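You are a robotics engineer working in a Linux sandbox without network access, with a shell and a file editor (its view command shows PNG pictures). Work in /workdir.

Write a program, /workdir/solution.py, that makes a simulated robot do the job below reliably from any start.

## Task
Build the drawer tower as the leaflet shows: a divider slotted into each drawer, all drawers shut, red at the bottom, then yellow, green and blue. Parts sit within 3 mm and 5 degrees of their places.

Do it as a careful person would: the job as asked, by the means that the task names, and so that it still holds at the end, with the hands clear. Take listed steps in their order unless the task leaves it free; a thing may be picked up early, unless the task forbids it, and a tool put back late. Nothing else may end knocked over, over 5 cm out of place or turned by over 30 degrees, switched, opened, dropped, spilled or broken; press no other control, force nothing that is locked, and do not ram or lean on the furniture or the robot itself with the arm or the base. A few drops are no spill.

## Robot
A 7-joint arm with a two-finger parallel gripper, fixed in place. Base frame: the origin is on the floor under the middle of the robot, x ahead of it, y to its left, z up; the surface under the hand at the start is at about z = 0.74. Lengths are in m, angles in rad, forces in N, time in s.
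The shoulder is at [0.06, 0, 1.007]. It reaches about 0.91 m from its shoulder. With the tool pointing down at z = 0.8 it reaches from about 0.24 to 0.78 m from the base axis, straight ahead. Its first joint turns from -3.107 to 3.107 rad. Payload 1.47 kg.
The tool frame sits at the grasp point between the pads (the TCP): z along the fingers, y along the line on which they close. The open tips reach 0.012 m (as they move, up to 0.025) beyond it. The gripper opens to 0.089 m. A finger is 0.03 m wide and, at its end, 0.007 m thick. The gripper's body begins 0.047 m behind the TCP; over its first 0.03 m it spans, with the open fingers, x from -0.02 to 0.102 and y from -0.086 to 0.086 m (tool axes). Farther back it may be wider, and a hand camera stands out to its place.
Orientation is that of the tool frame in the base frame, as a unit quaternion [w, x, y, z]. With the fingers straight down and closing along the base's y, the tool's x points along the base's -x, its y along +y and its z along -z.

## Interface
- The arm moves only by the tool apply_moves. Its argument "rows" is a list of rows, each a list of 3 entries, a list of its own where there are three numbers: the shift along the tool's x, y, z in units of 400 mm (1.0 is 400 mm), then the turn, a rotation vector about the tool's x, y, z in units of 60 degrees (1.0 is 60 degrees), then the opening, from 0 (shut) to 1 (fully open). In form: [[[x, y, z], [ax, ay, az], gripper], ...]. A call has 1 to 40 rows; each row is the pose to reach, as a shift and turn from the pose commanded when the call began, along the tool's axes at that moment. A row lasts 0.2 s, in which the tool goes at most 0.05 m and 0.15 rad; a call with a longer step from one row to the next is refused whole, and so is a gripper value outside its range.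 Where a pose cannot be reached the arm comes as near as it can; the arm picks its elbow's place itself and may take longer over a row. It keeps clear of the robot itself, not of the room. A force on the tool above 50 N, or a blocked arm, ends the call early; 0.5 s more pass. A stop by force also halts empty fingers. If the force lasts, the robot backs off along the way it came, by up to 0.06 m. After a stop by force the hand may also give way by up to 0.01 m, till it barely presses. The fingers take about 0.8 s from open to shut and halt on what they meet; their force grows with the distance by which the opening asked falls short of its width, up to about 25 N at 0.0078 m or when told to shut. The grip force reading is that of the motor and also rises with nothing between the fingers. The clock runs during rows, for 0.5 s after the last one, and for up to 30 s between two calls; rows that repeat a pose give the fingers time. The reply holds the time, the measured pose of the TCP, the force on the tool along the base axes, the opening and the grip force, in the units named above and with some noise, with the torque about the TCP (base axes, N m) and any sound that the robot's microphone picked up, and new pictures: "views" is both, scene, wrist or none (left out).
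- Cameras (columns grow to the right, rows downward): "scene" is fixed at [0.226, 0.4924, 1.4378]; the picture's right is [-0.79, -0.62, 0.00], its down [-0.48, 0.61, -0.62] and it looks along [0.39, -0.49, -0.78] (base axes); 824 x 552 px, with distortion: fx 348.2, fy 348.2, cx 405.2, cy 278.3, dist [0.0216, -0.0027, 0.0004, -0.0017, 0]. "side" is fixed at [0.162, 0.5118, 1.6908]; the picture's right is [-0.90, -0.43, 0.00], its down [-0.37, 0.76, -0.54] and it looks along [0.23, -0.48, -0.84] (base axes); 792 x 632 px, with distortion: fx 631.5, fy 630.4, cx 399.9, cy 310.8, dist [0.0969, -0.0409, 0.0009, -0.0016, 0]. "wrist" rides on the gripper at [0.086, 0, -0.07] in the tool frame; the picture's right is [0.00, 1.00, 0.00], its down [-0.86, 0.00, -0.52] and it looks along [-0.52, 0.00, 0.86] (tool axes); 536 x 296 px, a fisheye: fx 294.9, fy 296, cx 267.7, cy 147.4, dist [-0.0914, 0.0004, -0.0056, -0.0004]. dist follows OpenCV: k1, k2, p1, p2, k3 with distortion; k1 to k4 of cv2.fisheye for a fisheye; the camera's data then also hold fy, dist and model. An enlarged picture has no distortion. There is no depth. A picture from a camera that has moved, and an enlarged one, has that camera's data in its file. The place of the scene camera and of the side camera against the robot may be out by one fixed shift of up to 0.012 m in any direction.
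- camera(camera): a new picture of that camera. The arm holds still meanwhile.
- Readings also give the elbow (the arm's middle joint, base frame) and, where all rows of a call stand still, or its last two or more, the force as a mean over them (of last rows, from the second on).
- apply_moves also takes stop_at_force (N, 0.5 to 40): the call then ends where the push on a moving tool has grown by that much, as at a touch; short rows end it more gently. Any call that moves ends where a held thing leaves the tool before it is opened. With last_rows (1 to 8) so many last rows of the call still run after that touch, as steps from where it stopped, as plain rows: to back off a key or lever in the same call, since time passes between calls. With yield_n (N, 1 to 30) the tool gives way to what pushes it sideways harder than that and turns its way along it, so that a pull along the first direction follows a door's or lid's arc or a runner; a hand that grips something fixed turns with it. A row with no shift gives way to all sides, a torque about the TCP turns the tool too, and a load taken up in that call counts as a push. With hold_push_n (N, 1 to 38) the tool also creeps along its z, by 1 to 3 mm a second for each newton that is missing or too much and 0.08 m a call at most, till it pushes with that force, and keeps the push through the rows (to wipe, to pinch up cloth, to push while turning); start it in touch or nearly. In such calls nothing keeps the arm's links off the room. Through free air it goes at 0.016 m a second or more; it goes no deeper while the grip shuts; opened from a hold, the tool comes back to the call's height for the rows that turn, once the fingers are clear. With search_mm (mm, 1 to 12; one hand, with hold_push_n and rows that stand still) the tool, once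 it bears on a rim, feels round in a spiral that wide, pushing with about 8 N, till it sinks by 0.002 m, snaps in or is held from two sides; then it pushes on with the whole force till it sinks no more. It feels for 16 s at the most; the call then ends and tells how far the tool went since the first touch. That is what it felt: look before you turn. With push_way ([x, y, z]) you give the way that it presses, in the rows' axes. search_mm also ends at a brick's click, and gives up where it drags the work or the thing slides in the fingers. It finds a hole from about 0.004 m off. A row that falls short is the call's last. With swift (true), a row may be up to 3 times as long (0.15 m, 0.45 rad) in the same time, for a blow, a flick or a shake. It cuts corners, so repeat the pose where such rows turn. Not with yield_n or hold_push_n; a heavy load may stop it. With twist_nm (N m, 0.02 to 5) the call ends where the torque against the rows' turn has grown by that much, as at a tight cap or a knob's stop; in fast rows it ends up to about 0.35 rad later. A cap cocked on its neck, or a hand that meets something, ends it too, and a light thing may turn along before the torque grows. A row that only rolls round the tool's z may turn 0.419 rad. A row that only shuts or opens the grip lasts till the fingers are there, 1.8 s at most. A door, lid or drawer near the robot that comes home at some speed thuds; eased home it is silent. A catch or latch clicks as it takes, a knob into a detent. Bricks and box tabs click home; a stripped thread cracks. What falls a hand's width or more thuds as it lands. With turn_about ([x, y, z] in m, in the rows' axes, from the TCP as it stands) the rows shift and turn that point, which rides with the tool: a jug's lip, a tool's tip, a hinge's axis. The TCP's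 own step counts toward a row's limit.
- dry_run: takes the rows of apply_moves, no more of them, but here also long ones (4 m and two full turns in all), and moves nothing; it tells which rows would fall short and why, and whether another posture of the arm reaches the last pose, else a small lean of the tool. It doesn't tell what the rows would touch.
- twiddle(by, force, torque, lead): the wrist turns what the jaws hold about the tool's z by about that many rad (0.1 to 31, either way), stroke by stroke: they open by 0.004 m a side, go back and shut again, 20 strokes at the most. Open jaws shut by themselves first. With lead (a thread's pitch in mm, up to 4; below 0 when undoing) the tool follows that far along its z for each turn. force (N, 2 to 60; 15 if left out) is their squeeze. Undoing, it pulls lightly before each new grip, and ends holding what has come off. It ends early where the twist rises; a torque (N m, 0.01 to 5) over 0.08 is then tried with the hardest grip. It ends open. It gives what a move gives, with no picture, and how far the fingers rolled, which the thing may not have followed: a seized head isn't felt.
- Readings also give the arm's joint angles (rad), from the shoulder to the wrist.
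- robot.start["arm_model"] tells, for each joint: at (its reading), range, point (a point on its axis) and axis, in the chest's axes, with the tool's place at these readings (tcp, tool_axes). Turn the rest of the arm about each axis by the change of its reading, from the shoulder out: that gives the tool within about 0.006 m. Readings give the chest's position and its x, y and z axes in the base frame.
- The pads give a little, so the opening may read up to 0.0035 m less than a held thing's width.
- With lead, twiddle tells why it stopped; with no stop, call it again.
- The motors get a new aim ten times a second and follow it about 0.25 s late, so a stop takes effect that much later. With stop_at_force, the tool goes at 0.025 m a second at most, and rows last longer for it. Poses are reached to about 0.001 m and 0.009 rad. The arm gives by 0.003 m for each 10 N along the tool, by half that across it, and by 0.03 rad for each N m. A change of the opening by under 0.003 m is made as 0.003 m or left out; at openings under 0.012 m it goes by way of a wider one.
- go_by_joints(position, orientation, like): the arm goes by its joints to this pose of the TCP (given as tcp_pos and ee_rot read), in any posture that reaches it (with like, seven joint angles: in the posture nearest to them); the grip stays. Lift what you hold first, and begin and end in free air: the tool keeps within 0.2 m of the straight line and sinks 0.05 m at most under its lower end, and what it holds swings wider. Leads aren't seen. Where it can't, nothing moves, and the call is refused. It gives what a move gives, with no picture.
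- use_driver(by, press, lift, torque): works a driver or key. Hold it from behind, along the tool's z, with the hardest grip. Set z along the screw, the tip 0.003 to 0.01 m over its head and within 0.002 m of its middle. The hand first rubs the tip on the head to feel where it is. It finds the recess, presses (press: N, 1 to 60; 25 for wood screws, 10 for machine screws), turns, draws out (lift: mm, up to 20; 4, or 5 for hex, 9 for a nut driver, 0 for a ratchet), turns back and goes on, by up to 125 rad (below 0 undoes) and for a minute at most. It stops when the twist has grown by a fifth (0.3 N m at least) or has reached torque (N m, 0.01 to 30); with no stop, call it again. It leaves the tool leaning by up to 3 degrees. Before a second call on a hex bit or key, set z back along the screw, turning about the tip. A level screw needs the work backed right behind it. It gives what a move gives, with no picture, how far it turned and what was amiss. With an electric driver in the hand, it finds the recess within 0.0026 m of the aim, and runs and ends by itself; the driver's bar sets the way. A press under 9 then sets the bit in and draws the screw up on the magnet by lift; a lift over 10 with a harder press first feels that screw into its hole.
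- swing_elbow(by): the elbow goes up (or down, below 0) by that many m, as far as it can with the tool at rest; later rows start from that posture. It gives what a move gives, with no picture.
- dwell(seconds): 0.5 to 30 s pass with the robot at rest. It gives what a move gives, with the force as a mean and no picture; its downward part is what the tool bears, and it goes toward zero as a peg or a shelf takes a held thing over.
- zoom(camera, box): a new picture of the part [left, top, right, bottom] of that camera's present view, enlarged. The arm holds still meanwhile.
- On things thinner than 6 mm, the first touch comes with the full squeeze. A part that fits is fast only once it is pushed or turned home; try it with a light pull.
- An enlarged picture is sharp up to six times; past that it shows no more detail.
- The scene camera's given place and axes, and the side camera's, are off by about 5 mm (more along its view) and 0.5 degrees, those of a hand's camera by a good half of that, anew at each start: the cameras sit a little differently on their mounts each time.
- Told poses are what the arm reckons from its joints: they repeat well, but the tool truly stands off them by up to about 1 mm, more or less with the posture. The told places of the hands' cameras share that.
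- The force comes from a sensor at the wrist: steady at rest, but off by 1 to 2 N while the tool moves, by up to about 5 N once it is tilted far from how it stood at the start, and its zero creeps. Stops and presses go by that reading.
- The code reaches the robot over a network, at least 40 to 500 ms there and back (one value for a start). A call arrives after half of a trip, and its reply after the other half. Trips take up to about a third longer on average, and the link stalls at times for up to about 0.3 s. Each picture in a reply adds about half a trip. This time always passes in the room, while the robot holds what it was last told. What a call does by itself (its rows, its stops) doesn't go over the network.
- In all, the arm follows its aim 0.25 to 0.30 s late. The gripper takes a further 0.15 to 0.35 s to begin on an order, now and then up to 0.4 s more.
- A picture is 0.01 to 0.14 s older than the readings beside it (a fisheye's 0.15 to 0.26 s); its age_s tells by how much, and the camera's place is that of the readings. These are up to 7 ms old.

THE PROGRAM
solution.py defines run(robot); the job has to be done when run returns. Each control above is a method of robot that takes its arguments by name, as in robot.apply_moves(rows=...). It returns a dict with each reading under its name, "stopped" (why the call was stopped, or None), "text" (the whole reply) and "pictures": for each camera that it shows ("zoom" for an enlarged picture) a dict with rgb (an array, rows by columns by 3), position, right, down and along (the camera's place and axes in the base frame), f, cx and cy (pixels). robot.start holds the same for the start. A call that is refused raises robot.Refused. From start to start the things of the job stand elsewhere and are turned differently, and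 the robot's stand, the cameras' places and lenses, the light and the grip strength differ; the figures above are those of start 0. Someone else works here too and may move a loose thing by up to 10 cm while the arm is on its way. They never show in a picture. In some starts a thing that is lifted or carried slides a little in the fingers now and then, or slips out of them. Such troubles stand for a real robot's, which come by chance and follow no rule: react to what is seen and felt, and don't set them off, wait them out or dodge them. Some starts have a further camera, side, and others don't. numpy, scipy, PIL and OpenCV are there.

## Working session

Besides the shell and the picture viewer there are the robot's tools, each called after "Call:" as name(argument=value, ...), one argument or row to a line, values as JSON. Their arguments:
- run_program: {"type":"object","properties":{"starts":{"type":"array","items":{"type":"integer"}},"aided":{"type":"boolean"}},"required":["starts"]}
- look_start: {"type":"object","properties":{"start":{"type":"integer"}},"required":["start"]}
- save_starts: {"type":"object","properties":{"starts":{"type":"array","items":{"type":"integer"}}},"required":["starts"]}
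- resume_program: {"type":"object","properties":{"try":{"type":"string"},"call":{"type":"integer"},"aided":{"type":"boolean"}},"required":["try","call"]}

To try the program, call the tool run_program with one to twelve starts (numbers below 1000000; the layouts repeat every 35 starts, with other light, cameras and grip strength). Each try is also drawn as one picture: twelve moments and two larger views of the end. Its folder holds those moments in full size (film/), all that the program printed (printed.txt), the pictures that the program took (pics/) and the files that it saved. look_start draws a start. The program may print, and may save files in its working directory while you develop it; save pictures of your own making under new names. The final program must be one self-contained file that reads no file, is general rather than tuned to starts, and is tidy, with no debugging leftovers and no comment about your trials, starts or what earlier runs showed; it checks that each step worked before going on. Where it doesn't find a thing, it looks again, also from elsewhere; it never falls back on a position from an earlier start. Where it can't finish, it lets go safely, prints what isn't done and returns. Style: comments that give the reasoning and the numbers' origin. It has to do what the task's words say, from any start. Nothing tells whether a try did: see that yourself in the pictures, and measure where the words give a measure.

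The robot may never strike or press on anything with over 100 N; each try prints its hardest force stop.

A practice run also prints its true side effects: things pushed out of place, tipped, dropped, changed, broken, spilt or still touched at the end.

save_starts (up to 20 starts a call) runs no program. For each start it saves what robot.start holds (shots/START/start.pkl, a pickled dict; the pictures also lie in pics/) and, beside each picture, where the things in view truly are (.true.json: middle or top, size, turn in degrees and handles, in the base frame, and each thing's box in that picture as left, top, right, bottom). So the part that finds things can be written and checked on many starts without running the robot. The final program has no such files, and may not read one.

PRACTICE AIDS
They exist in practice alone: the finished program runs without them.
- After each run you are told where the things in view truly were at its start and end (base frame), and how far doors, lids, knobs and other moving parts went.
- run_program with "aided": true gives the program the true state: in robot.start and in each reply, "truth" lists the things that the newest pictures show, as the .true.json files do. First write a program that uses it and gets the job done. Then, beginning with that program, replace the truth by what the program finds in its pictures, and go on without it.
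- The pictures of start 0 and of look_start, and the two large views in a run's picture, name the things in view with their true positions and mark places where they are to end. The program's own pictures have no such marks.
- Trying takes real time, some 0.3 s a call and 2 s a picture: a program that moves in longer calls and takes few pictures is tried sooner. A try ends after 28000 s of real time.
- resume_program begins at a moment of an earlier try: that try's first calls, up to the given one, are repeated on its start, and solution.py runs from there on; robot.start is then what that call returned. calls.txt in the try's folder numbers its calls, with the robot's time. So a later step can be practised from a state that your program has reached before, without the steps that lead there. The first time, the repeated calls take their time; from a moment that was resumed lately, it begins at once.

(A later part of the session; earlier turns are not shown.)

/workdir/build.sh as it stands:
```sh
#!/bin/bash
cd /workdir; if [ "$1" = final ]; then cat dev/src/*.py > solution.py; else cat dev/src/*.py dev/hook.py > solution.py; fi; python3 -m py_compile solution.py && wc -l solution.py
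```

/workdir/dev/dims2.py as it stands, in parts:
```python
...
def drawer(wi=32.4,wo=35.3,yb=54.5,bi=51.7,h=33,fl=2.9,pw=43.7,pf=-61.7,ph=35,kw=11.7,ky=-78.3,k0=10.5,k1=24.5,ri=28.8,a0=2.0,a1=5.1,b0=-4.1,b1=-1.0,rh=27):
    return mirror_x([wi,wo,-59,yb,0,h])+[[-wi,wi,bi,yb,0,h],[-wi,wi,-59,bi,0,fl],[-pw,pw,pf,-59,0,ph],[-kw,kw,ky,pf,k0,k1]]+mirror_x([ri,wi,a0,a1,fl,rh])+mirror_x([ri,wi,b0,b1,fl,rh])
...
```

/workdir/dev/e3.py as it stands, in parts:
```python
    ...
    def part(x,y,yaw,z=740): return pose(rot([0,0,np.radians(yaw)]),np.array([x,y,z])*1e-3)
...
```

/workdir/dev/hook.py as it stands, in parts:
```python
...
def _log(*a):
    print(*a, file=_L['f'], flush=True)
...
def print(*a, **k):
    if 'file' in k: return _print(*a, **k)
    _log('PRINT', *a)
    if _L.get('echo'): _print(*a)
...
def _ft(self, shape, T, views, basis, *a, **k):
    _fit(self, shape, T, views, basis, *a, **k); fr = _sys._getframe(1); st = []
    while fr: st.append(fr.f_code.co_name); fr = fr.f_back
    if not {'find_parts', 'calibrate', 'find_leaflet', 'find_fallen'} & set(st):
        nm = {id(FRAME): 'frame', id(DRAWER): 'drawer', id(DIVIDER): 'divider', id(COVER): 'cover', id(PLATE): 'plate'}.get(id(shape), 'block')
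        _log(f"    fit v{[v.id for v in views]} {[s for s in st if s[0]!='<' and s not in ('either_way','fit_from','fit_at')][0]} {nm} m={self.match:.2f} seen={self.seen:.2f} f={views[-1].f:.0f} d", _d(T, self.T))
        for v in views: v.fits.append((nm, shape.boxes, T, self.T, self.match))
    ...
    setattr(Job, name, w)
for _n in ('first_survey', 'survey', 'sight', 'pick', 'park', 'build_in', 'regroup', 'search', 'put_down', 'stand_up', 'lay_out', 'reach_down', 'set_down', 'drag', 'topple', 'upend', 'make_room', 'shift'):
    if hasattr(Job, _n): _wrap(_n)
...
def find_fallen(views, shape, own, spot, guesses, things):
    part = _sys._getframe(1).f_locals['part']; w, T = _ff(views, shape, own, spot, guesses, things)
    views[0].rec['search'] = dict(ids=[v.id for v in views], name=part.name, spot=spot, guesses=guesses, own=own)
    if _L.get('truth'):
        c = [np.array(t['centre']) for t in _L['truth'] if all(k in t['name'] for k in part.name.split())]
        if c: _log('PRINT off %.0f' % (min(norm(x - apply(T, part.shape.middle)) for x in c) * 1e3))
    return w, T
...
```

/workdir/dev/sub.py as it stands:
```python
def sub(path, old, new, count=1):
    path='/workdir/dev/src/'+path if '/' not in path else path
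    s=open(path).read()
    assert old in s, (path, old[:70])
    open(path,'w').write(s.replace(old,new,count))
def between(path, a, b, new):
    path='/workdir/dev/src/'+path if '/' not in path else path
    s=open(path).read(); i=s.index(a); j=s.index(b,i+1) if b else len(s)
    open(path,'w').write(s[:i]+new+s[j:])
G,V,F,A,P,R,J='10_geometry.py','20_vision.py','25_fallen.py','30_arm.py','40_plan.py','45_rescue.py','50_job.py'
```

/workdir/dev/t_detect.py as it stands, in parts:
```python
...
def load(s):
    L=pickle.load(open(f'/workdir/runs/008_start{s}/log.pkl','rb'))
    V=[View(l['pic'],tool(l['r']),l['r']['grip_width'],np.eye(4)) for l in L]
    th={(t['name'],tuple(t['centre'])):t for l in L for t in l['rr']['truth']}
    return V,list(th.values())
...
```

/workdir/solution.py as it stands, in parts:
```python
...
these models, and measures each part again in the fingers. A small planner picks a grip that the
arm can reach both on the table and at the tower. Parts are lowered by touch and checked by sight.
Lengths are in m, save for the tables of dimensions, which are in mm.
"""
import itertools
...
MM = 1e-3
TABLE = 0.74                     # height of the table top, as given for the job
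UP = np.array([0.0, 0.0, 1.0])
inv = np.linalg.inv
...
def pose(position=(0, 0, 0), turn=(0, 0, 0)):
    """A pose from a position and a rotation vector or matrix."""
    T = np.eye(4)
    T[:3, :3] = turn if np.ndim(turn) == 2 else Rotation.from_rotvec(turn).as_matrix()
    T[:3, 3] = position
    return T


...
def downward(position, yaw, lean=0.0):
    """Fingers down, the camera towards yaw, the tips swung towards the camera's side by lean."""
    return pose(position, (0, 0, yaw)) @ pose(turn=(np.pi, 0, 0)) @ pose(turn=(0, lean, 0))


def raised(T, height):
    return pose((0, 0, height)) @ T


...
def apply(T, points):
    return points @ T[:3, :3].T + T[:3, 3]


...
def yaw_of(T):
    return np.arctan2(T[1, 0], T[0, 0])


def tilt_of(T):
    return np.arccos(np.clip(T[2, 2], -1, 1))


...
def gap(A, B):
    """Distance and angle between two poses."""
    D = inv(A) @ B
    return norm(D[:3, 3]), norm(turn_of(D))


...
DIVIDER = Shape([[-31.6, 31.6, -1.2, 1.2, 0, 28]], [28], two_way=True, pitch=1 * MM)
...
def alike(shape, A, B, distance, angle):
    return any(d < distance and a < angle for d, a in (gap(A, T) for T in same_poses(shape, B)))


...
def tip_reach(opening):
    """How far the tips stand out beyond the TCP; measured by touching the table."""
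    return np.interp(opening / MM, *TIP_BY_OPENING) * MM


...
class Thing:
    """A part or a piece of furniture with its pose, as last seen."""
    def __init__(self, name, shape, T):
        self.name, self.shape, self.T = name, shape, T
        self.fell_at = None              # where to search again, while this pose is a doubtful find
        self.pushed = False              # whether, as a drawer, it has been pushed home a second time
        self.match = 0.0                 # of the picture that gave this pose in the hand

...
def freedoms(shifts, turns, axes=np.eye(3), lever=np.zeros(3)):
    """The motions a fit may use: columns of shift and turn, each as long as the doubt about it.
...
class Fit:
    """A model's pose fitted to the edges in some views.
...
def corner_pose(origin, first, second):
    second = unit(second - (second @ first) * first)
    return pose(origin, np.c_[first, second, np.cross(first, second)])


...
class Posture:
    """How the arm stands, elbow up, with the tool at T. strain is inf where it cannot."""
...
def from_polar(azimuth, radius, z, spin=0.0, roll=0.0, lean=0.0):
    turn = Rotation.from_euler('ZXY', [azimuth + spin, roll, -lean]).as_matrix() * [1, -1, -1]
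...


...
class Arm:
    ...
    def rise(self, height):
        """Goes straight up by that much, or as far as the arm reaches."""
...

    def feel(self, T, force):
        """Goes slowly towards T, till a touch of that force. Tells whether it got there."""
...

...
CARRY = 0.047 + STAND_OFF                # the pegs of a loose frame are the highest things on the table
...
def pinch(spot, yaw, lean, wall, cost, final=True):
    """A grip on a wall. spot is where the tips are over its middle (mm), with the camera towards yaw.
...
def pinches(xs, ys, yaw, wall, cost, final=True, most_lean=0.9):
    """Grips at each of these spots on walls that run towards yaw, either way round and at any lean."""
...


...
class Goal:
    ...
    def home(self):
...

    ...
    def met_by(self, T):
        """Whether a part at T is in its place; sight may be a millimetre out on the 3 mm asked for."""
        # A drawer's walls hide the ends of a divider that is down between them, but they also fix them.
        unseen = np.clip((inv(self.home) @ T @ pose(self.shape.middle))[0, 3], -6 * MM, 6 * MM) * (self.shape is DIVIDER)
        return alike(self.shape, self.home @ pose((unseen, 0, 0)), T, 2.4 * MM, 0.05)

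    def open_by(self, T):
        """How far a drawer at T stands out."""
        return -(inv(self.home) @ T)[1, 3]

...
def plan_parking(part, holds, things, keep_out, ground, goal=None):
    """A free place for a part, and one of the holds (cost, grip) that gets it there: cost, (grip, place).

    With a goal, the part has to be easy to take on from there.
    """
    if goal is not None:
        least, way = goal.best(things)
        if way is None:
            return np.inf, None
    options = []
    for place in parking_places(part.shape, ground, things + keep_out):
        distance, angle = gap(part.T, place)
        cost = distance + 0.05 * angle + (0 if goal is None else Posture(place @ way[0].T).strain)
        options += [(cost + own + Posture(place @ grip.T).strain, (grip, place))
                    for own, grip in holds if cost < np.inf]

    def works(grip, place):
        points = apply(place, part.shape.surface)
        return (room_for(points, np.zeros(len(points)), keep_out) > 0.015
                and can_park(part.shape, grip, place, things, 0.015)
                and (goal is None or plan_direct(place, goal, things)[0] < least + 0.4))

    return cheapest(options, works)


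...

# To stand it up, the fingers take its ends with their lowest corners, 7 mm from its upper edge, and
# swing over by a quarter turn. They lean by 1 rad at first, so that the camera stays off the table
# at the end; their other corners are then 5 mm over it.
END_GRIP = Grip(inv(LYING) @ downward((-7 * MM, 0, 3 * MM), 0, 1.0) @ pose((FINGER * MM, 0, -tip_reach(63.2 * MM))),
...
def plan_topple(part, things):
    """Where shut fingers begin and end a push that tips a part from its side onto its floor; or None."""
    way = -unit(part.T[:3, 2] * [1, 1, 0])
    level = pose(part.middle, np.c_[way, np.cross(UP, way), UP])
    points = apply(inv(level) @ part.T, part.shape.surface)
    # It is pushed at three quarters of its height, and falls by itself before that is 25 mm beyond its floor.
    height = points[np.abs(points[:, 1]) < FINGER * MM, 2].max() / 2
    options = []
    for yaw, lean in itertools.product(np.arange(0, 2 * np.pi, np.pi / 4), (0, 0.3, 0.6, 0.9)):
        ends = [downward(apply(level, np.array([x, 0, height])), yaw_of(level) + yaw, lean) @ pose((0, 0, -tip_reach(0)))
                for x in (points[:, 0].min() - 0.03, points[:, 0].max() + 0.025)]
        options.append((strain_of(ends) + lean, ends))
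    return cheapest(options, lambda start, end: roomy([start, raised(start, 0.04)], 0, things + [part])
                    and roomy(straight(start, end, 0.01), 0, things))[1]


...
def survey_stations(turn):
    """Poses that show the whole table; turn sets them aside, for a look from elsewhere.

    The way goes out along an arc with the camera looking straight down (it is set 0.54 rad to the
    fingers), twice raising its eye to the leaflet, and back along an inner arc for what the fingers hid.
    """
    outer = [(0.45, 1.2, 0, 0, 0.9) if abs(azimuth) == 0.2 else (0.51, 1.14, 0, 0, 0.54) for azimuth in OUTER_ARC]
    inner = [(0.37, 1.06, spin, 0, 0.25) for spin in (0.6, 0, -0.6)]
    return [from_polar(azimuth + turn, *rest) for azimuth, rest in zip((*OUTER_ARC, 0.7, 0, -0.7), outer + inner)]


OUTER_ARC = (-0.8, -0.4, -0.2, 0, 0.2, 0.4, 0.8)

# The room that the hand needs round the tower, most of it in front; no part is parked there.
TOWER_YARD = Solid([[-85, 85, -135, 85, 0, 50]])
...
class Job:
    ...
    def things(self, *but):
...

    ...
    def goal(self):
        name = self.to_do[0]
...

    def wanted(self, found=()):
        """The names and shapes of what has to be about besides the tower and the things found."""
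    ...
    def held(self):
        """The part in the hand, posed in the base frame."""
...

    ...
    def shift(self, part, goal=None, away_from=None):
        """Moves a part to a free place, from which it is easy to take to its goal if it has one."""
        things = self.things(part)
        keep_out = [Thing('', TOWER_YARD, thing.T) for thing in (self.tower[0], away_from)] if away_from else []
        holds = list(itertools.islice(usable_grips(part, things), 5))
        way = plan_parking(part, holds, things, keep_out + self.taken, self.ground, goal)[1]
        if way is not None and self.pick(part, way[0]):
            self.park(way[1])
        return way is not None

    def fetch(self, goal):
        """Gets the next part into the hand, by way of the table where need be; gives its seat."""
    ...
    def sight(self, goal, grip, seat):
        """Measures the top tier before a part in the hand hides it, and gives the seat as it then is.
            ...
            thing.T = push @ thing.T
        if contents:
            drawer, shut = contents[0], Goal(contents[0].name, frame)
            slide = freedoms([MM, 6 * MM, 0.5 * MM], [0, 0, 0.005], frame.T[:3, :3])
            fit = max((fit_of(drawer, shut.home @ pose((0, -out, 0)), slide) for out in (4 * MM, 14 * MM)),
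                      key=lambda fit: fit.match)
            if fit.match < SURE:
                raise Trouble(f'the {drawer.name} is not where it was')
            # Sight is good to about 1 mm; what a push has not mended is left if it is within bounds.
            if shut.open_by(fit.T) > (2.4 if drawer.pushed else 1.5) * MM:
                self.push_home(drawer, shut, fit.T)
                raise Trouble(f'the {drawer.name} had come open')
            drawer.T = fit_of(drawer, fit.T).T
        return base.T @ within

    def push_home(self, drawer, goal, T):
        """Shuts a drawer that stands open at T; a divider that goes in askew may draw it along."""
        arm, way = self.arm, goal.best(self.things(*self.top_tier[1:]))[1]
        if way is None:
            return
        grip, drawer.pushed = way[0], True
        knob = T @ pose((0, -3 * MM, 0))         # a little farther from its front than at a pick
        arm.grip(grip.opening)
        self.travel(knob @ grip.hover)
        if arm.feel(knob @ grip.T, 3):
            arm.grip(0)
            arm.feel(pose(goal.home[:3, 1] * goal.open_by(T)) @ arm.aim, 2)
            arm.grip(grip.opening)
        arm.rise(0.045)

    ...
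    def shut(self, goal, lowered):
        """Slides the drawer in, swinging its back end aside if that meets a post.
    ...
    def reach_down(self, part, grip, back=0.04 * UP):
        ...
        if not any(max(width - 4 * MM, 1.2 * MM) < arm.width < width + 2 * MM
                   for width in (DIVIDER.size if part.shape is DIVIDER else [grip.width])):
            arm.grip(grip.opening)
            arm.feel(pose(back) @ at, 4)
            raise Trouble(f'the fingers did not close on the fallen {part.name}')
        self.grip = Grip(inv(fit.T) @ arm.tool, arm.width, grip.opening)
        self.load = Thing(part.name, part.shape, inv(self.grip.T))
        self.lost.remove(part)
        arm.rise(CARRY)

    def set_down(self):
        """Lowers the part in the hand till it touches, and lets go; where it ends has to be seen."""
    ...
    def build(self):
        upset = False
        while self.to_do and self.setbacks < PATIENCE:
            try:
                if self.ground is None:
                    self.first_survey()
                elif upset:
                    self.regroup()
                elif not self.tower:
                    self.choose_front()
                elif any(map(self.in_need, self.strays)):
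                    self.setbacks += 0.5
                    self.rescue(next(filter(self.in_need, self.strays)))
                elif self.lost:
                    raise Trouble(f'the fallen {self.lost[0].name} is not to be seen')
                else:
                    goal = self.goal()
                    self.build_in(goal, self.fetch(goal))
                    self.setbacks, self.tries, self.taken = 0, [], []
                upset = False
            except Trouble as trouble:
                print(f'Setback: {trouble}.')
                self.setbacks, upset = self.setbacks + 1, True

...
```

```bash
cd /workdir/dev; cat > /tmp/e.py <<'EOF'
from sub import *
import re
sub(G,"""        self.pushed = False              # whether, as a drawer, it has been pushed home a second time
""","""        self.pushes = 0                  # how often, as a drawer, it has had to be pushed home again
""")
sub(J,"""            # Sight is good to about 1 mm; what a push has not mended is left if it is within bounds.
            if shut.open_by(fit.T) > (2.4 if drawer.pushed else 1.5) * MM:""","""            # Sight is good to about 1 mm; what three pushes have not mended is left if it is within bounds.
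            if shut.open_by(fit.T) > (1.5 if drawer.pushes < 3 else 2.4) * MM:""")
sub(J,"""        if way is None:
            return
        grip, drawer.pushed = way[0], True
        knob = T @ pose((0, -3 * MM, 0))         # a little farther from its front than at a pick
""","""        drawer.pushes += 1
        if way is None:
            return
        grip, knob = way[0], T @ pose((0, -3 * MM, 0))         # farther from its front than at a pick
""")
sub(J,"arm.feel(pose(goal.home[:3, 1] * goal.open_by(T)) @ arm.aim, 2)","arm.feel(pose(goal.home[:3, 1] * goal.open_by(T) + 0.6 * MM * UP) @ arm.aim, 2.5)")
s=open('src/'+F).read()
open('src/'+F,'w').write(''.join(l for l in s.splitlines(True) if '# DEBUG' not in l))
sub(J,"""OUTER_ARC = (-0.8, -0.4, -0.2, 0, 0.2, 0.4, 0.8)

""","")
between(J,"    outer = [(0.45","# The room that the hand needs",'''    outer = [(azimuth, 0.45, 1.2, 0, 0, 0.9) if abs(azimuth) == 0.2 else (azimuth, 0.51, 1.14, 0, 0, 0.54)
             for azimuth in (-0.8, -0.4, -0.2, 0, 0.2, 0.4, 0.8)]
    inner = [(0.7 * side, 0.37, 1.06, 0.6 * side, 0, 0.25) for side in (1, 0, -1)]
    return [from_polar(azimuth + turn, *rest) for azimuth, *rest in outer + inner]


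''')
sub(G,"""arm can reach both on the table and at the tower. Parts are lowered by touch and checked by sight.
Lengths""","""arm can reach both on the table and at the tower. Parts are lowered by touch and checked by sight.
After any setback the table is surveyed anew, and a fallen part is searched for and stood up again.
Lengths""")
sub(R,"""# To stand it up, the fingers take its ends with their lowest corners, 7 mm from its upper edge, and
# swing over by a quarter turn. They lean by 1 rad at first, so that the camera stays off the table
# at the end; their other corners are then 5 mm over it.""","""# To stand it up, the fingers take its ends with their lowest corners, 7 mm from its upper edge, and
# swing over by a quarter turn. They lean by 1 rad at first, so that the camera stays off the table
# at the end. The grip is planned 3 mm over the table; the rest of the way is felt.""")
sub(J,"""            except Trouble as trouble:
                print(f'Setback""","""            except (Trouble, ValueError) as trouble:         # the sums fail on pictures that show nothing
                print(f'Setback""")
sub('hook.py',"""    views[0].rec['search']""","""    _log('PRINT found w %.2f tilt %.2f' % (w, tilt_of(T)), np.round(apply(T, shape.middle) * 1e3))
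    views[0].rec['search']""")
sub('hook.py',"""    if not {'find_parts'""","""    if 'find_leaflet' in st: _log(f'    leaflet m={self.match:.2f} seen={self.seen:.2f}')
    if not {'find_parts'""")
sub('hook.py',"('either_way','fit_from','fit_at')","('either_way','fit_from','fit_at','fit_of')")
sub('hook.py',"'make_room', 'shift')","'make_room', 'shift', 'push_home')")
EOF
PYTHONPATH=. python3 /tmp/e.py; cd ..; ./build.sh final; awk 'length>120 {print FILENAME": "FNR": "$0}' dev/src/*.py; python3 -m pyflakes solution.py 2>&1 | head; python3 - <<'EOF'
import ast,collections,re
s=open('/workdir/solution.py').read(); t=ast.parse(s)
defs=set()
for n in ast.walk(t):
    if isinstance(n,(ast.FunctionDef,ast.ClassDef)): defs.add(n.name)
    if isinstance(n,ast.Name) and isinstance(n.ctx,ast.Store): defs.add(n.id)
    if isinstance(n,ast.Attribute) and isinstance(n.ctx,ast.Store): defs.add(n.attr)
    if isinstance(n,ast.arg): defs.add(n.arg)
    if isinstance(n,ast.alias): defs.add(n.name)
use={n.id for n in ast.walk(t) if isinstance(n,ast.Name) and isinstance(n.ctx,ast.Load)}|{n.attr for n in ast.walk(t) if isinstance(n,ast.Attribute) and isinstance(n.ctx,ast.Load)}
print(defs-use)
for f in ast.walk(t):
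    if isinstance(f,ast.FunctionDef):
        st={n.id for n in ast.walk(f) if isinstance(n,ast.Name) and isinstance(n.ctx,ast.Store)}|{a.arg for a in f.args.args}
        ld={n.id for n in ast.walk(f) if isinstance(n,ast.Name) and isinstance(n.ctx,ast.Load)}
        if st-ld-{'_','self'}: print(f.name, st-ld-{'_','self'})
EOF
```

```text
2271 solution.py
dev/src/25_fallen.py: 72:             length = (plane[good] @ (other.view.eye - own.view.eye))[:, None] / np.einsum('nkj,nj->nk', rays[good], plane[good])
dev/src/25_fallen.py: 86:         if len(kept) < 80 and all(min(np.abs(ends[k] - e).max(), np.abs(ends[k] - e[::-1]).max()) > 4 * MM for e in kept):
dev/src/25_fallen.py: 104:             yield corner_pose(origin, *(way * np.sign((e.mean(0) - origin) @ way) for e, way in ((a, first), (b, second))))
dev/src/40_plan.py: 67:                 + pinches((-33.85, 33.85), (-31, 28), along, wall, 0, False) + pinches([0], [53.1], 0, wall, 0.2, False))
dev/src/40_plan.py: 126:         unseen = np.clip((inv(self.home) @ T @ pose(self.shape.middle))[0, 3], -6 * MM, 6 * MM) * (self.shape is DIVIDER)
dev/src/45_rescue.py: 43:         for turn, aside, lean, roll in itertools.product((-1, 1), range(-24, 25, 8), (0.15, -0.15, 0.35), (0, 0.15, -0.15)):
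dev/src/45_rescue.py: 145:         ends = [downward(apply(level, np.array([x, 0, height])), yaw_of(level) + yaw, lean) @ pose((0, 0, -tip_reach(0)))
dev/src/45_rescue.py: 163:         own = [pinch((x, -53), np.pi / 2, lean, (16, 0, 3, 10.9, 24), 0) for x in (-41.55, 41.55) for lean in (0.9, 1.05)]
dev/src/45_rescue.py: 178:             options += [(strain + Posture(place @ on_end @ grip.T).strain + gap(place, part.T)[0], (grip, place @ on_end))
dev/src/50_job.py: 251:             return Fit(shape, T, [view], freedoms([slide, MM, slide], [0, 20 * slide, 0.006], axes, lever), self.things())
dev/src/50_job.py: 279:                 parts.append((Thing(name, DIVIDER, rest.T @ pose((0, y * MM, 4 * MM))), self.things(self.block) + [rest]))
dev/src/50_job.py: 574:         self.arm.feel(raised(self.arm.aim, TABLE - 2 * MM - apply(self.held().T, self.load.shape.hull)[:, 2].min()), 2.5)
dev/src/50_job.py: 705:         self.lost = [part for part in self.lost if part.shape is DIVIDER or (part.name, part.shape) in self.wanted(self.loose)]
python3.13: No module named pyflakes
{'numpy', 'run', '_'}Traceback (most recent call last):
  File "/tmp/e.py", line 43, in <module>
    sub('hook.py',"""    views[0].rec['search']""","""    _log('PRINT found w %.2f tilt %.2f' % (w, tilt_of(T)), np.round(apply(T, shape.middle) * 1e3))
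    ~~~^^^^^^^^^^^^^^^^^^^^^^^^^^^^^^^^^^^^^^^^^^^^^^^^^^^^^^^^^^^^^^^^^^^^^^^^^^^^^^^^^^^^^^^^^^^^^^^^^^^^^^^^^^^^^^^^^^^^^^^^^^^^^^^^^^^^^^^^^^^^^^^^^
        views[0].rec['search']""")
        ^^^^^^^^^^^^^^^^^^^^^^^^^^
  File "/workdir/dev/sub.py", line 3, in sub
    s=open(path).read()
      ~~~~^^^^^^
FileNotFoundError: [Errno 2] No such file or directory: '/workdir/dev/src/hook.py'
```

```bash
cd /workdir/dev; cat > /tmp/e.py <<'EOF'
from sub import *
H='/workdir/dev/hook.py'
sub(H,"""    views[0].rec['search']""","""    _log('PRINT found w %.2f tilt %.2f' % (w, tilt_of(T)), np.round(apply(T, shape.middle) * 1e3))
    views[0].rec['search']""")
sub(H,"""    if not {'find_parts'""","""    if 'find_leaflet' in st: _log(f'    leaflet m={self.match:.2f} seen={self.seen:.2f}')
    if not {'find_parts'""")
sub(H,"('either_way','fit_from','fit_at')","('either_way','fit_from','fit_at','fit_of')")
sub(H,"'make_room', 'shift')","'make_room', 'shift', 'push_home')")
sub(F,"""            length = (plane[good] @ (other.view.eye - own.view.eye))[:, None] / np.einsum('nkj,nj->nk', rays[good], plane[good])
            ends.append(own.view.eye + length[..., None] * rays[good])
""","""            rays, plane = rays[good], plane[good]
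            length = (plane @ (other.view.eye - own.view.eye))[:, None] / np.einsum('nkj,nj->nk', rays, plane)
            ends.append(own.view.eye + length[..., None] * rays)
""")
sub(F,"""        if len(kept) < 80 and all(min(np.abs(ends[k] - e).max(), np.abs(ends[k] - e[::-1]).max()) > 4 * MM for e in kept):
""","""        if len(kept) < 80 and all(np.abs(ends[k] - e[::way]).max() > 4 * MM for e in kept for way in (1, -1)):
""")
sub(F,"""            yield corner_pose(origin, *(way * np.sign((e.mean(0) - origin) @ way) for e, way in ((a, first), (b, second))))
""","""            ways = (way * np.sign((edge.mean(0) - origin) @ way) for edge, way in ((a, first), (b, second)))
            yield corner_pose(origin, *ways)
""")
sub(P,"""                + pinches((-33.85, 33.85), (-31, 28), along, wall, 0, False) + pinches([0], [53.1], 0, wall, 0.2, False))
""","""                + pinches((-33.85, 33.85), (-31, 28), along, wall, 0, False)
                + pinches([0], [53.1], 0, wall, 0.2, False))
""")
between(P,"        # A drawer's walls hide","    def open_by",'''        home = self.home
        if self.shape is DIVIDER:        # the drawer's walls hide its ends, but they also fix them
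            home = home @ pose((np.clip(apply(inv(home) @ T, DIVIDER.middle)[0], -6 * MM, 6 * MM), 0, 0))
        return alike(self.shape, home, T, 2.4 * MM, 0.05)

''')
sub(R,"""        for turn, aside, lean, roll in itertools.product((-1, 1), range(-24, 25, 8), (0.15, -0.15, 0.35), (0, 0.15, -0.15)):
""","""        for turn, aside, lean, roll in itertools.product((-1, 1), range(-24, 25, 8),
                                                         (0.15, -0.15, 0.35), (0, 0.15, -0.15)):
""")
sub(R,"""        ends = [downward(apply(level, np.array([x, 0, height])), yaw_of(level) + yaw, lean) @ pose((0, 0, -tip_reach(0)))
                for x in (points[:, 0].min() - 0.03, points[:, 0].max() + 0.025)]
""","""        ends = [downward(spot, yaw_of(level) + yaw, lean) @ pose((0, 0, -tip_reach(0))) for spot in spots]
""")
sub(R,""".max() / 2
    options = []
""",""".max() / 2
    spots = apply(level, np.array([[points[:, 0].min() - 0.03, 0, height], [points[:, 0].max() + 0.025, 0, height]]))
    options = []
""")
sub(R,"""        own = [pinch((x, -53), np.pi / 2, lean, (16, 0, 3, 10.9, 24), 0) for x in (-41.55, 41.55) for lean in (0.9, 1.05)]
""","""        own = [pinch((x, -53), np.pi / 2, lean, (16, 0, 3, 10.9, 24), 0)
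               for x in (-41.55, 41.55) for lean in (0.9, 1.05)]
""")
sub(R,"""            options += [(strain + Posture(place @ on_end @ grip.T).strain + gap(place, part.T)[0], (grip, place @ on_end))
                        for place in places]
""","""            options += [(strain + Posture(place @ on_end @ grip.T).strain + gap(place, part.T)[0],
                         (grip, place @ on_end)) for place in places]
""")
sub(J,"""            return Fit(shape, T, [view], freedoms([slide, MM, slide], [0, 20 * slide, 0.006], axes, lever), self.things())
""","""            basis = freedoms([slide, MM, slide], [0, 20 * slide, 0.006], axes, lever)
            return Fit(shape, T, [view], basis, self.things())
""")
sub(J,"""                parts.append((Thing(name, DIVIDER, rest.T @ pose((0, y * MM, 4 * MM))), self.things(self.block) + [rest]))
""","""                divider = Thing(name, DIVIDER, rest.T @ pose((0, y * MM, 4 * MM)))
                parts.append((divider, self.things(self.block) + [rest]))
""")
sub(J,"""        self.arm.feel(raised(self.arm.aim, TABLE - 2 * MM - apply(self.held().T, self.load.shape.hull)[:, 2].min()), 2.5)
""","""        lowest = apply(self.held().T, self.load.shape.hull)[:, 2].min()
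        self.arm.feel(raised(self.arm.aim, TABLE - 2 * MM - lowest), 2.5)
""")
sub(J,"""        self.lost = [part for part in self.lost if part.shape is DIVIDER or (part.name, part.shape) in self.wanted(self.loose)]
""","""        missing = self.wanted(self.loose)
        self.lost = [part for part in self.lost if part.shape is DIVIDER or (part.name, part.shape) in missing]
""")
sub(J,"""        arm.rise(CARRY)

    def set_down""","""        arm.rise(CARRY)

    def set_down""")
sub(J,"""        return way is not None
""","""        return way is not None

""") if "        return way is not None\n\n    def fetch" not in open('src/'+J).read() else None
EOF
PYTHONPATH=. python3 /tmp/e.py; cd ..; ./build.sh; awk 'length>120 {print FILENAME": "FNR": "$0}' dev/src/*.py; grep -n -B3 -A1 "^# -----" solution.py | head -80; grep -n -B3 "def fetch" solution.py
```

```text
2361 solution.py
26-    """A step did not work; the text says what was seen or felt."""
27-
28-
29:# ---------------------------------------------------------------- poses (4 x 4 matrices)
30-
--
89-    return pose(v[:3], v[3:])
90-
91-
92:# ---------------------------------------------------------------- shapes
93-
--
267-        return tilt_of(self.T) < 0.035 and self.T[2, 3] < TABLE + 2.5 * MM
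268-
269-
270:# ---------------------------------------------------------------- pictures and edge fitting
271-
--
524-    return mount_error
525-
526-
527:# ---------------------------------------------------------------- finding things on the table
528-
--
664-    return found
665-
666-
667:# ---------------------------------------------------------------- finding a fallen part
668-
--
827-    fit = best_of([fit.T @ middle @ pose(turn=np.pi * axis) @ inv(middle) for axis in np.eye(4)[:, :3]], 3 * MM, 0.04)
828-    return worth(fit), min(same_poses(shape, fit.T), key=tilt_of)
829-
830:# ---------------------------------------------------------------- reach, clearance and paths
831-
--
986-    return stations
987-
988-
989:# ---------------------------------------------------------------- the robot
990-
--
1132-        return View(picture, self.tool, self.width, self.mount_error)
1133-
1134-
1135:# ---------------------------------------------------------------- grips and plans
1136-
--
1339-    return cheapest(options, works)
1340-
1341-
1342:# ---------------------------------------------------------------- plans for fallen parts
1343-
--
1530-
1531-    return cheapest(options, works)[1]
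1532-
1533:# ---------------------------------------------------------------- the job
1534-
1896-            self.park(way[1])
1897-        return way is not None
1898-
1899:    def fetch(self, goal):
```

Call:
run_program(
  starts=[50,51,52,53,54,80,81,82,83,84],
)

```text
start 50: the program ran to its end; ended at 688 s after 390 calls; force stops 0; side effects: none; picture: runs/033_start50/film.png
truly, at the start (base frame, m): weighted foot plate middle [0.542, -0.083, 0.749], turned -98.0 degrees; tier frame middle [0.355, -0.02, 0.763], turned -155.0 degrees; red stacking drawer middle [0.611, -0.375, 0.757], turned -87.0 degrees; black divider middle [0.327, -0.462, 0.758], turned -93.0 degrees; tier frame middle [0.517, 0.081, 0.763], turned -89.0 degrees; yellow stacking drawer middle [0.366, -0.205, 0.757], turned -119.0 degrees; black divider middle [0.363, -0.464, 0.758], turned -93.0 degrees; tier frame middle [0.391, 0.204, 0.763], turned -94.0 degrees; green stacking drawer middle [0.534, -0.223, 0.757], turned -86.0 degrees; black divider middle [0.399, -0.466, 0.758], turned -93.0 degrees; tier frame middle [0.659, 0.296, 0.763], turned 85.0 degrees; blue stacking drawer middle [0.373, -0.344, 0.757], turned -97.0 degrees; black divider middle [0.435, -0.468, 0.758], turned -93.0 degrees; tower top cover middle [0.6, -0.54, 0.754], turned -116.0 degrees; divider block middle [0.381, -0.465, 0.746], turned -93.0 degrees; drawer tower leaflet middle [0.779, -0.056, 0.873], turned -75.0 degrees
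truly, at the end (base frame, m): weighted foot plate middle [0.542, -0.083, 0.749], turned -98.0 degrees; tier frame middle [0.542, -0.084, 0.775], turned -98.0 degrees; red stacking drawer middle [0.529, -0.082, 0.772], turned -98.0 degrees; black divider middle [0.542, -0.084, 0.892], turned -97.0 degrees; tier frame middle [0.542, -0.084, 0.815], turned -98.0 degrees; yellow stacking drawer middle [0.529, -0.082, 0.812], turned -98.0 degrees; black divider middle [0.542, -0.084, 0.852], turned -98.0 degrees; tier frame middle [0.542, -0.084, 0.855], turned -97.0 degrees; green stacking drawer middle [0.529, -0.082, 0.852], turned -98.0 degrees; black divider middle [0.542, -0.083, 0.812], turned -97.0 degrees; tier frame middle [0.542, -0.084, 0.895], turned -97.0 degrees; blue stacking drawer middle [0.529, -0.082, 0.892], turned -97.0 degrees; black divider middle [0.542, -0.084, 0.772], turned -98.0 degrees; tower top cover middle [0.542, -0.083, 0.926], turned -97.0 degrees; drawer tower leaflet middle [0.779, -0.056, 0.873], turned -75.0 degrees

start 51: the program ran to its end; ended at 873 s after 470 calls; force stops 0; side effects: none; picture: runs/033_start51/film.png
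truly, at the start (base frame, m): weighted foot plate middle [0.577, -0.045, 0.749], turned -100.0 degrees; tier frame middle [0.447, 0.109, 0.763], turned -105.0 degrees; red stacking drawer middle [0.608, -0.287, 0.757], turned -92.0 degrees; black divider middle [0.366, -0.367, 0.758], turned -118.0 degrees; tier frame middle [0.618, 0.103, 0.763], turned -98.0 degrees; yellow stacking drawer middle [0.411, -0.068, 0.757], turned -67.0 degrees; black divider middle [0.398, -0.384, 0.758], turned -118.0 degrees; tier frame middle [0.446, 0.37, 0.763], turned -76.0 degrees; green stacking drawer middle [0.609, -0.174, 0.757], turned -87.0 degrees; black divider middle [0.43, -0.401, 0.758], turned -118.0 degrees; tier frame middle [0.596, 0.246, 0.763], turned 97.0 degrees; blue stacking drawer middle [0.424, -0.241, 0.757], turned -102.0 degrees; black divider middle [0.462, -0.418, 0.758], turned -118.0 degrees; tower top cover middle [0.713, -0.43, 0.754], turned -157.0 degrees; divider block middle [0.414, -0.393, 0.746], turned -118.0 degrees; drawer tower leaflet middle [0.828, -0.092, 0.873], turned -94.0 degrees
truly, at the end (base frame, m): weighted foot plate middle [0.577, -0.045, 0.749], turned -100.0 degrees; tier frame middle [0.577, -0.045, 0.775], turned -100.0 degrees; red stacking drawer middle [0.564, -0.042, 0.772], turned -100.0 degrees; black divider middle [0.577, -0.045, 0.772], turned -100.0 degrees; tier frame middle [0.577, -0.045, 0.815], turned -100.0 degrees; yellow stacking drawer middle [0.564, -0.043, 0.812], turned -100.0 degrees; black divider middle [0.577, -0.046, 0.812], turned -100.0 degrees; tier frame middle [0.578, -0.045, 0.895], turned -100.0 degrees; green stacking drawer middle [0.564, -0.043, 0.852], turned -100.0 degrees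; black divider middle [0.577, -0.046, 0.852], turned -100.0 degrees; tier frame middle [0.577, -0.045, 0.855], turned -100.0 degrees; blue stacking drawer middle [0.565, -0.043, 0.892], turned -100.0 degrees; black divider middle [0.577, -0.046, 0.892], turned -100.0 degrees; tower top cover middle [0.577, -0.045, 0.926], turned -100.0 degrees

start 52: the program ran to its end; ended at 1041 s after 544 calls; force stops 0; side effects: none; picture: runs/033_start52/film.png
truly, at the start (base frame, m): weighted foot plate middle [0.555, 0.014, 0.749], turned -77.0 degrees; tier frame middle [0.332, 0.165, 0.763], turned 8.0 degrees; red stacking drawer middle [0.528, -0.232, 0.757], turned -89.0 degrees; black divider middle [0.397, -0.352, 0.758], turned -119.0 degrees; tier frame middle [0.544, 0.166, 0.763], turned -90.0 degrees; yellow stacking drawer middle [0.366, -0.019, 0.757], turned -124.0 degrees; black divider middle [0.429, -0.37, 0.758], turned -119.0 degrees; tier frame middle [0.375, 0.347, 0.763], turned -61.0 degrees; green stacking drawer middle [0.538, -0.121, 0.757], turned -87.0 degrees; black divider middle [0.46, -0.387, 0.758], turned -119.0 degrees; tier frame middle [0.563, 0.388, 0.763], turned -99.0 degrees; blue stacking drawer middle [0.39, -0.223, 0.757], turned 1.0 degrees; black divider middle [0.492, -0.405, 0.758], turned -119.0 degrees; tower top cover middle [0.642, -0.426, 0.754], turned -119.0 degrees; drawer tower leaflet middle [0.759, -0.049, 0.873], turned -95.0 degrees
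truly, at the end (base frame, m): weighted foot plate middle [0.555, 0.014, 0.749], turned -77.0 degrees; tier frame middle [0.556, 0.014, 0.815], turned -77.0 degrees; red stacking drawer middle [0.543, 0.011, 0.772], turned -77.0 degrees; black divider middle [0.556, 0.014, 0.772], turned -77.0 degrees; tier frame middle [0.556, 0.014, 0.775], turned -77.0 degrees; yellow stacking drawer middle [0.543, 0.012, 0.812], turned -77.0 degrees; black divider middle [0.556, 0.015, 0.812], turned -77.0 degrees; tier frame middle [0.556, 0.014, 0.855], turned -77.0 degrees; green stacking drawer middle [0.544, 0.011, 0.852], turned -77.0 degrees; black divider middle [0.556, 0.014, 0.852], turned -77.0 degrees; tier frame middle [0.556, 0.014, 0.895], turned -77.0 degrees; blue stacking drawer middle [0.544, 0.012, 0.892], turned -77.0 degrees; black divider middle [0.557, 0.015, 0.892], turned -78.0 degrees; tower top cover middle [0.557, 0.014, 0.926], turned -77.0 degrees; drawer tower leaflet middle [0.759, -0.049, 0.873], turned -95.0 degrees

start 53: the program ran to its end; ended at 706 s after 382 calls; force stops 0; side effects: none; picture: runs/033_start53/film.png
truly, at the start (base frame, m): weighted foot plate middle [0.687, -0.038, 0.749], turned -102.0 degrees; tier frame middle [0.505, -0.001, 0.763], turned -94.0 degrees; red stacking drawer middle [0.676, -0.285, 0.757], turned -90.0 degrees; black divider middle [0.487, -0.44, 0.758], turned -76.0 degrees; tier frame middle [0.681, 0.119, 0.763], turned -107.0 degrees; yellow stacking drawer middle [0.516, -0.122, 0.757], turned -87.0 degrees; black divider middle [0.522, -0.432, 0.758], turned -76.0 degrees; tier frame middle [0.532, 0.39, 0.763], turned -127.0 degrees; green stacking drawer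 middle [0.672, -0.165, 0.757], turned -91.0 degrees; black divider middle [0.557, -0.423, 0.758], turned -76.0 degrees; tier frame middle [0.702, 0.293, 0.763], turned 118.0 degrees; blue stacking drawer middle [0.512, -0.262, 0.757], turned -92.0 degrees; black divider middle [0.592, -0.415, 0.758], turned -76.0 degrees; tower top cover middle [0.741, -0.456, 0.754], turned -4.0 degrees; divider block middle [0.54, -0.427, 0.746], turned -76.0 degrees
truly, at the end (base frame, m): weighted foot plate middle [0.687, -0.038, 0.749], turned -102.0 degrees; tier frame middle [0.687, -0.039, 0.775], turned -102.0 degrees; red stacking drawer middle [0.674, -0.035, 0.772], turned -102.0 degrees; black divider middle [0.687, -0.039, 0.892], turned -102.0 degrees; tier frame middle [0.687, -0.039, 0.815], turned -102.0 degrees; yellow stacking drawer middle [0.674, -0.036, 0.812], turned -102.0 degrees; black divider middle [0.688, -0.039, 0.852], turned -102.0 degrees; tier frame middle [0.687, -0.039, 0.855], turned -102.0 degrees; green stacking drawer middle [0.675, -0.036, 0.852], turned -102.0 degrees; black divider middle [0.687, -0.038, 0.772], turned -102.0 degrees; tier frame middle [0.687, -0.039, 0.895], turned -102.0 degrees; blue stacking drawer middle [0.674, -0.037, 0.892], turned -102.0 degrees; black divider middle [0.687, -0.039, 0.812], turned -103.0 degrees; tower top cover middle [0.687, -0.039, 0.926], turned 78.0 degrees
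truly, parts that move: door lever turns from 0 (shut) to 40 (open) degrees: -0 at the start, -0 to -0 on the way, -0 at the end

start 54: the program ran to its end; ended at 642 s after 378 calls; force stops 0; side effects: none; picture: runs/033_start54/film.png
truly, at the start (base frame, m): weighted foot plate middle [0.701, 0.041, 0.749], turned -92.0 degrees; tier frame middle [0.473, 0.068, 0.763], turned -178.0 degrees; red stacking drawer middle [0.689, -0.24, 0.757], turned -95.0 degrees; black divider middle [0.47, -0.404, 0.758], turned -68.0 degrees; tier frame middle [0.599, 0.21, 0.763], turned -86.0 degrees; yellow stacking drawer middle [0.494, -0.061, 0.757], turned -94.0 degrees; black divider middle [0.503, -0.39, 0.758], turned -68.0 degrees; tier frame middle [0.539, 0.383, 0.763], turned 74.0 degrees; green stacking drawer middle [0.706, -0.111, 0.757], turned -93.0 degrees; black divider middle [0.536, -0.377, 0.758], turned -68.0 degrees; tier frame middle [0.777, 0.32, 0.763], turned 21.0 degrees; blue stacking drawer middle [0.516, -0.195, 0.757], turned -102.0 degrees; black divider middle [0.57, -0.363, 0.758], turned -68.0 degrees; tower top cover middle [0.743, -0.383, 0.754], turned -152.0 degrees; divider block middle [0.52, -0.384, 0.746], turned -68.0 degrees
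truly, at the end (base frame, m): weighted foot plate middle [0.701, 0.041, 0.749], turned -92.0 degrees; tier frame middle [0.701, 0.041, 0.775], turned -92.0 degrees; red stacking drawer middle [0.688, 0.041, 0.772], turned -92.0 degrees; black divider middle [0.7, 0.04, 0.892], turned -92.0 degrees; tier frame middle [0.701, 0.041, 0.815], turned -92.0 degrees; yellow stacking drawer middle [0.688, 0.04, 0.812], turned -92.0 degrees; black divider middle [0.701, 0.039, 0.852], turned -92.0 degrees; tier frame middle [0.701, 0.04, 0.855], turned -92.0 degrees; green stacking drawer middle [0.688, 0.04, 0.852], turned -92.0 degrees; black divider middle [0.701, 0.04, 0.812], turned -92.0 degrees; tier frame middle [0.701, 0.04, 0.895], turned -92.0 degrees; blue stacking drawer middle [0.687, 0.041, 0.892], turned -92.0 degrees; black divider middle [0.702, 0.04, 0.772], turned -92.0 degrees; tower top cover middle [0.701, 0.041, 0.926], turned -92.0 degrees

start 80: the program ran to its end; ended at 729 s after 375 calls; force stops 0; side effects: none; picture: runs/033_start80/film.png
truly, at the start (base frame, m): weighted foot plate middle [0.593, 0.07, 0.749], turned -33.0 degrees; tier frame middle [0.414, 0.184, 0.763], turned 147.0 degrees; red stacking drawer middle [0.599, -0.19, 0.757], turned -90.0 degrees; black divider middle [0.368, -0.372, 0.758], turned -57.0 degrees; tier frame middle [0.623, 0.216, 0.763], turned -91.0 degrees; yellow stacking drawer middle [0.426, -0.037, 0.757], turned 82.0 degrees; black divider middle [0.398, -0.353, 0.758], turned -57.0 degrees; tier frame middle [0.427, 0.405, 0.763], turned -95.0 degrees; green stacking drawer middle [0.607, -0.072, 0.757], turned -88.0 degrees; black divider middle [0.428, -0.333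, 0.758], turned -57.0 degrees; tier frame middle [0.643, 0.388, 0.763], turned -135.0 degrees; blue stacking drawer middle [0.415, -0.175, 0.757], turned -113.0 degrees; black divider middle [0.458, -0.314, 0.758], turned -57.0 degrees; tower top cover middle [0.631, -0.363, 0.754], turned 130.0 degrees; drawer tower leaflet middle [0.842, 0.015, 0.873], turned -87.0 degrees
truly, at the end (base frame, m): weighted foot plate middle [0.593, 0.07, 0.749], turned -33.0 degrees; tier frame middle [0.593, 0.069, 0.815], turned 147.0 degrees; red stacking drawer middle [0.6, 0.08, 0.772], turned 147.0 degrees; black divider middle [0.594, 0.069, 0.892], turned -33.0 degrees; tier frame middle [0.593, 0.069, 0.775], turned 147.0 degrees; yellow stacking drawer middle [0.6, 0.08, 0.812], turned 147.0 degrees; black divider middle [0.593, 0.068, 0.852], turned -33.0 degrees; tier frame middle [0.594, 0.069, 0.895], turned 147.0 degrees; green stacking drawer middle [0.601, 0.079, 0.852], turned 147.0 degrees; black divider middle [0.593, 0.069, 0.812], turned -33.0 degrees; tier frame middle [0.593, 0.069, 0.855], turned 147.0 degrees; blue stacking drawer middle [0.601, 0.079, 0.892], turned 147.0 degrees; black divider middle [0.593, 0.069, 0.772], turned -33.0 degrees; tower top cover middle [0.594, 0.068, 0.926], turned 147.0 degrees

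start 81: the program ran to its end; ended at 1381 s after 596 calls; force stops 0; side effects: none; picture: runs/033_start81/film.png
truly, at the start (base frame, m): weighted foot plate middle [0.415, -0.06, 0.749], turned -148.0 degrees; tier frame middle [0.383, 0.118, 0.763], turned 19.0 degrees; red stacking drawer middle [0.613, -0.346, 0.757], turned -85.0 degrees; black divider middle [0.455, -0.524, 0.758], turned -77.0 degrees; tier frame middle [0.576, 0.115, 0.763], turned -133.0 degrees; yellow stacking drawer middle [0.461, -0.212, 0.757], turned -83.0 degrees; black divider middle [0.49, -0.515, 0.758], turned -77.0 degrees; tier frame middle [0.587, 0.308, 0.763], turned 32.0 degrees; green stacking drawer middle [0.631, -0.182, 0.757], turned -178.0 degrees; black divider middle [0.525, -0.507, 0.758], turned -77.0 degrees; tier frame middle [0.581, -0.04, 0.763], turned -88.0 degrees; blue stacking drawer middle [0.446, -0.366, 0.757], turned -60.0 degrees; black divider middle [0.56, -0.499, 0.758], turned -77.0 degrees; tower top cover middle [0.709, -0.463, 0.754], turned -91.0 degrees; divider block middle [0.507, -0.511, 0.746], turned -77.0 degrees
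truly, at the end (base frame, m): weighted foot plate middle [0.415, -0.06, 0.749], turned -148.0 degrees; tier frame middle [0.415, -0.06, 0.815], turned 33.0 degrees; red stacking drawer middle [0.423, -0.07, 0.772], turned 33.0 degrees; black divider middle [0.416, -0.059, 0.772], turned 33.0 degrees; tier frame middle [0.415, -0.06, 0.855], turned 33.0 degrees; yellow stacking drawer middle [0.423, -0.07, 0.812], turned 33.0 degrees; black divider middle [0.416, -0.059, 0.852], turned 33.0 degrees; tier frame middle [0.415, -0.06, 0.895], turned 33.0 degrees; green stacking drawer middle [0.423, -0.07, 0.852], turned 33.0 degrees; black divider middle [0.416, -0.059, 0.812], turned 33.0 degrees; tier frame middle [0.415, -0.06, 0.775], turned 33.0 degrees; blue stacking drawer middle [0.423, -0.071, 0.892], turned 33.0 degrees; black divider middle [0.415, -0.06, 0.892], turned 33.0 degrees; tower top cover middle [0.415, -0.06, 0.926], turned 33.0 degrees
truly, parts that move: door lever turns from 0 (shut) to 40 (open) degrees: -0 at the start, -0 to -0 on the way, -0 at the end

start 82: the program ran to its end; ended at 1082 s after 465 calls; force stops 0; side effects: none; picture: runs/033_start82/film.png
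truly, at the start (base frame, m): weighted foot plate middle [0.532, 0.072, 0.749], turned -105.0 degrees; tier frame middle [0.314, 0.174, 0.763], turned -164.0 degrees; red stacking drawer middle [0.571, -0.212, 0.757], turned -88.0 degrees; black divider middle [0.315, -0.357, 0.758], turned -76.0 degrees; tier frame middle [0.493, 0.246, 0.763], turned 162.0 degrees; yellow stacking drawer middle [0.378, 0.01, 0.757], turned 172.0 degrees; black divider middle [0.35, -0.348, 0.758], turned -76.0 degrees; tier frame middle [0.387, 0.486, 0.763], turned -164.0 degrees; green stacking drawer middle [0.527, -0.07, 0.757], turned 93.0 degrees; black divider middle [0.385, -0.34, 0.758], turned -76.0 degrees; tier frame middle [0.647, 0.417, 0.763], turned -37.0 degrees; blue stacking drawer middle [0.364, -0.171, 0.757], turned -72.0 degrees; black divider middle [0.42, -0.331, 0.758], turned -76.0 degrees; tower top cover middle [0.603, -0.374, 0.754], turned 110.0 degrees; drawer tower leaflet middle [0.749, 0.074, 0.873], turned -83.0 degrees; divider block middle [0.367, -0.344, 0.746], turned -76.0 degrees
truly, at the end (base frame, m): weighted foot plate middle [0.532, 0.072, 0.749], turned -105.0 degrees; tier frame middle [0.532, 0.072, 0.775], turned -105.0 degrees; red stacking drawer middle [0.52, 0.075, 0.772], turned -105.0 degrees; black divider middle [0.532, 0.072, 0.892], turned 74.0 degrees; tier frame middle [0.532, 0.072, 0.815], turned -105.0 degrees; yellow stacking drawer middle [0.519, 0.074, 0.812], turned -105.0 degrees; black divider middle [0.532, 0.072, 0.852], turned -105.0 degrees; tier frame middle [0.532, 0.072, 0.895], turned -106.0 degrees; green stacking drawer middle [0.519, 0.075, 0.852], turned -105.0 degrees; black divider middle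 [0.532, 0.07, 0.812], turned -105.0 degrees; tier frame middle [0.532, 0.072, 0.855], turned -105.0 degrees; blue stacking drawer middle [0.519, 0.076, 0.892], turned -106.0 degrees; black divider middle [0.533, 0.071, 0.772], turned -105.0 degrees; tower top cover middle [0.532, 0.072, 0.926], turned 74.0 degrees; drawer tower leaflet middle [0.749, 0.074, 0.873], turned -83.0 degrees

start 83: the program ran to its end; ended at 1058 s after 484 calls; force stops 0; side effects: none; picture: runs/033_start83/film.png
truly, at the start (base frame, m): weighted foot plate middle [0.451, -0.077, 0.749], turned -52.0 degrees; tier frame middle [0.524, 0.065, 0.763], turned -91.0 degrees; red stacking drawer middle [0.623, -0.342, 0.757], turned -90.0 degrees; black divider middle [0.438, -0.514, 0.758], turned -75.0 degrees; tier frame middle [0.655, 0.023, 0.763], turned 0.0 degrees; yellow stacking drawer middle [0.455, -0.229, 0.757], turned -89.0 degrees; black divider middle [0.473, -0.505, 0.758], turned -75.0 degrees; tier frame middle [0.445, 0.251, 0.763], turned -154.0 degrees; green stacking drawer middle [0.624, -0.161, 0.757], turned -82.0 degrees; black divider middle [0.508, -0.496, 0.758], turned -75.0 degrees; tier frame middle [0.695, 0.167, 0.763], turned 99.0 degrees; blue stacking drawer middle [0.46, -0.347, 0.757], turned -92.0 degrees; black divider middle [0.542, -0.486, 0.758], turned -75.0 degrees; tower top cover middle [0.759, -0.516, 0.754], turned -43.0 degrees
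truly, at the end (base frame, m): weighted foot plate middle [0.451, -0.077, 0.749], turned -51.0 degrees; tier frame middle [0.451, -0.077, 0.775], turned 129.0 degrees; red stacking drawer middle [0.461, -0.069, 0.772], turned 129.0 degrees; black divider middle [0.451, -0.077, 0.892], turned -52.0 degrees; tier frame middle [0.451, -0.078, 0.815], turned 128.0 degrees; yellow stacking drawer middle [0.462, -0.07, 0.812], turned 129.0 degrees; black divider middle [0.451, -0.077, 0.852], turned -52.0 degrees; tier frame middle [0.452, -0.077, 0.895], turned 128.0 degrees; green stacking drawer middle [0.462, -0.069, 0.852], turned 128.0 degrees; black divider middle [0.45, -0.077, 0.772], turned -52.0 degrees; tier frame middle [0.452, -0.078, 0.855], turned 128.0 degrees; blue stacking drawer middle [0.462, -0.069, 0.892], turned 128.0 degrees; black divider middle [0.451, -0.078, 0.812], turned -51.0 degrees; tower top cover middle [0.451, -0.077, 0.926], turned -52.0 degrees
truly, parts that move: door lever turns from 0 (shut) to 40 (open) degrees: -0 at the start, -0 to -0 on the way, -0 at the end

start 84: the program ran to its end; ended at 1037 s after 519 calls; force stops 0; side effects: none; picture: runs/033_start84/film.png
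truly, at the start (base frame, m): weighted foot plate middle [0.687, 0.055, 0.749], turned -104.0 degrees; tier frame middle [0.521, 0.031, 0.763], turned -75.0 degrees; red stacking drawer middle [0.684, -0.255, 0.757], turned -99.0 degrees; black divider middle [0.437, -0.354, 0.758], turned -89.0 degrees; tier frame middle [0.672, 0.236, 0.763], turned -144.0 degrees; yellow stacking drawer middle [0.493, -0.103, 0.757], turned -84.0 degrees; black divider middle [0.473, -0.354, 0.758], turned -89.0 degrees; tier frame middle [0.509, 0.35, 0.763], turned -79.0 degrees; green stacking drawer middle [0.664, -0.112, 0.757], turned -82.0 degrees; black divider middle [0.509, -0.354, 0.758], turned -89.0 degrees; tier frame middle [0.506, 0.197, 0.763], turned 0.0 degrees; blue stacking drawer middle [0.514, -0.231, 0.757], turned -94.0 degrees; black divider middle [0.545, -0.353, 0.758], turned -89.0 degrees; tower top cover middle [0.757, -0.387, 0.754], turned 76.0 degrees
truly, at the end (base frame, m): weighted foot plate middle [0.687, 0.055, 0.749], turned -104.0 degrees; tier frame middle [0.712, 0.148, 0.789], turned 74.0 degrees; red stacking drawer middle [0.699, 0.164, 0.783], turned 74.0 degrees; black divider middle [0.437, -0.355, 0.758], turned -89.0 degrees; tier frame middle [0.738, 0.271, 0.787], turned -96.0 degrees; yellow stacking drawer middle [0.714, 0.223, 0.786], turned 83.0 degrees; black divider middle [0.473, -0.354, 0.758], turned -89.0 degrees; tier frame middle [0.509, 0.35, 0.763], turned -79.0 degrees; green stacking drawer middle [0.679, -0.138, 0.757], turned -60.0 degrees; black divider middle [0.728, 0.222, 0.786], turned 105.0 degrees; tier frame middle [0.727, 0.22, 0.787], turned -106.0 degrees; blue stacking drawer middle [0.514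, -0.231, 0.757], turned -94.0 degrees; black divider middle [0.713, 0.17, 0.777], turned 74.0 degrees; tower top cover middle [0.757, -0.387, 0.754], turned 76.0 degrees
truly, parts that move: door lever turns from 0 (shut) to 40 (open) degrees: -0 at the start, -0 to -0 on the way, -0 at the end
```

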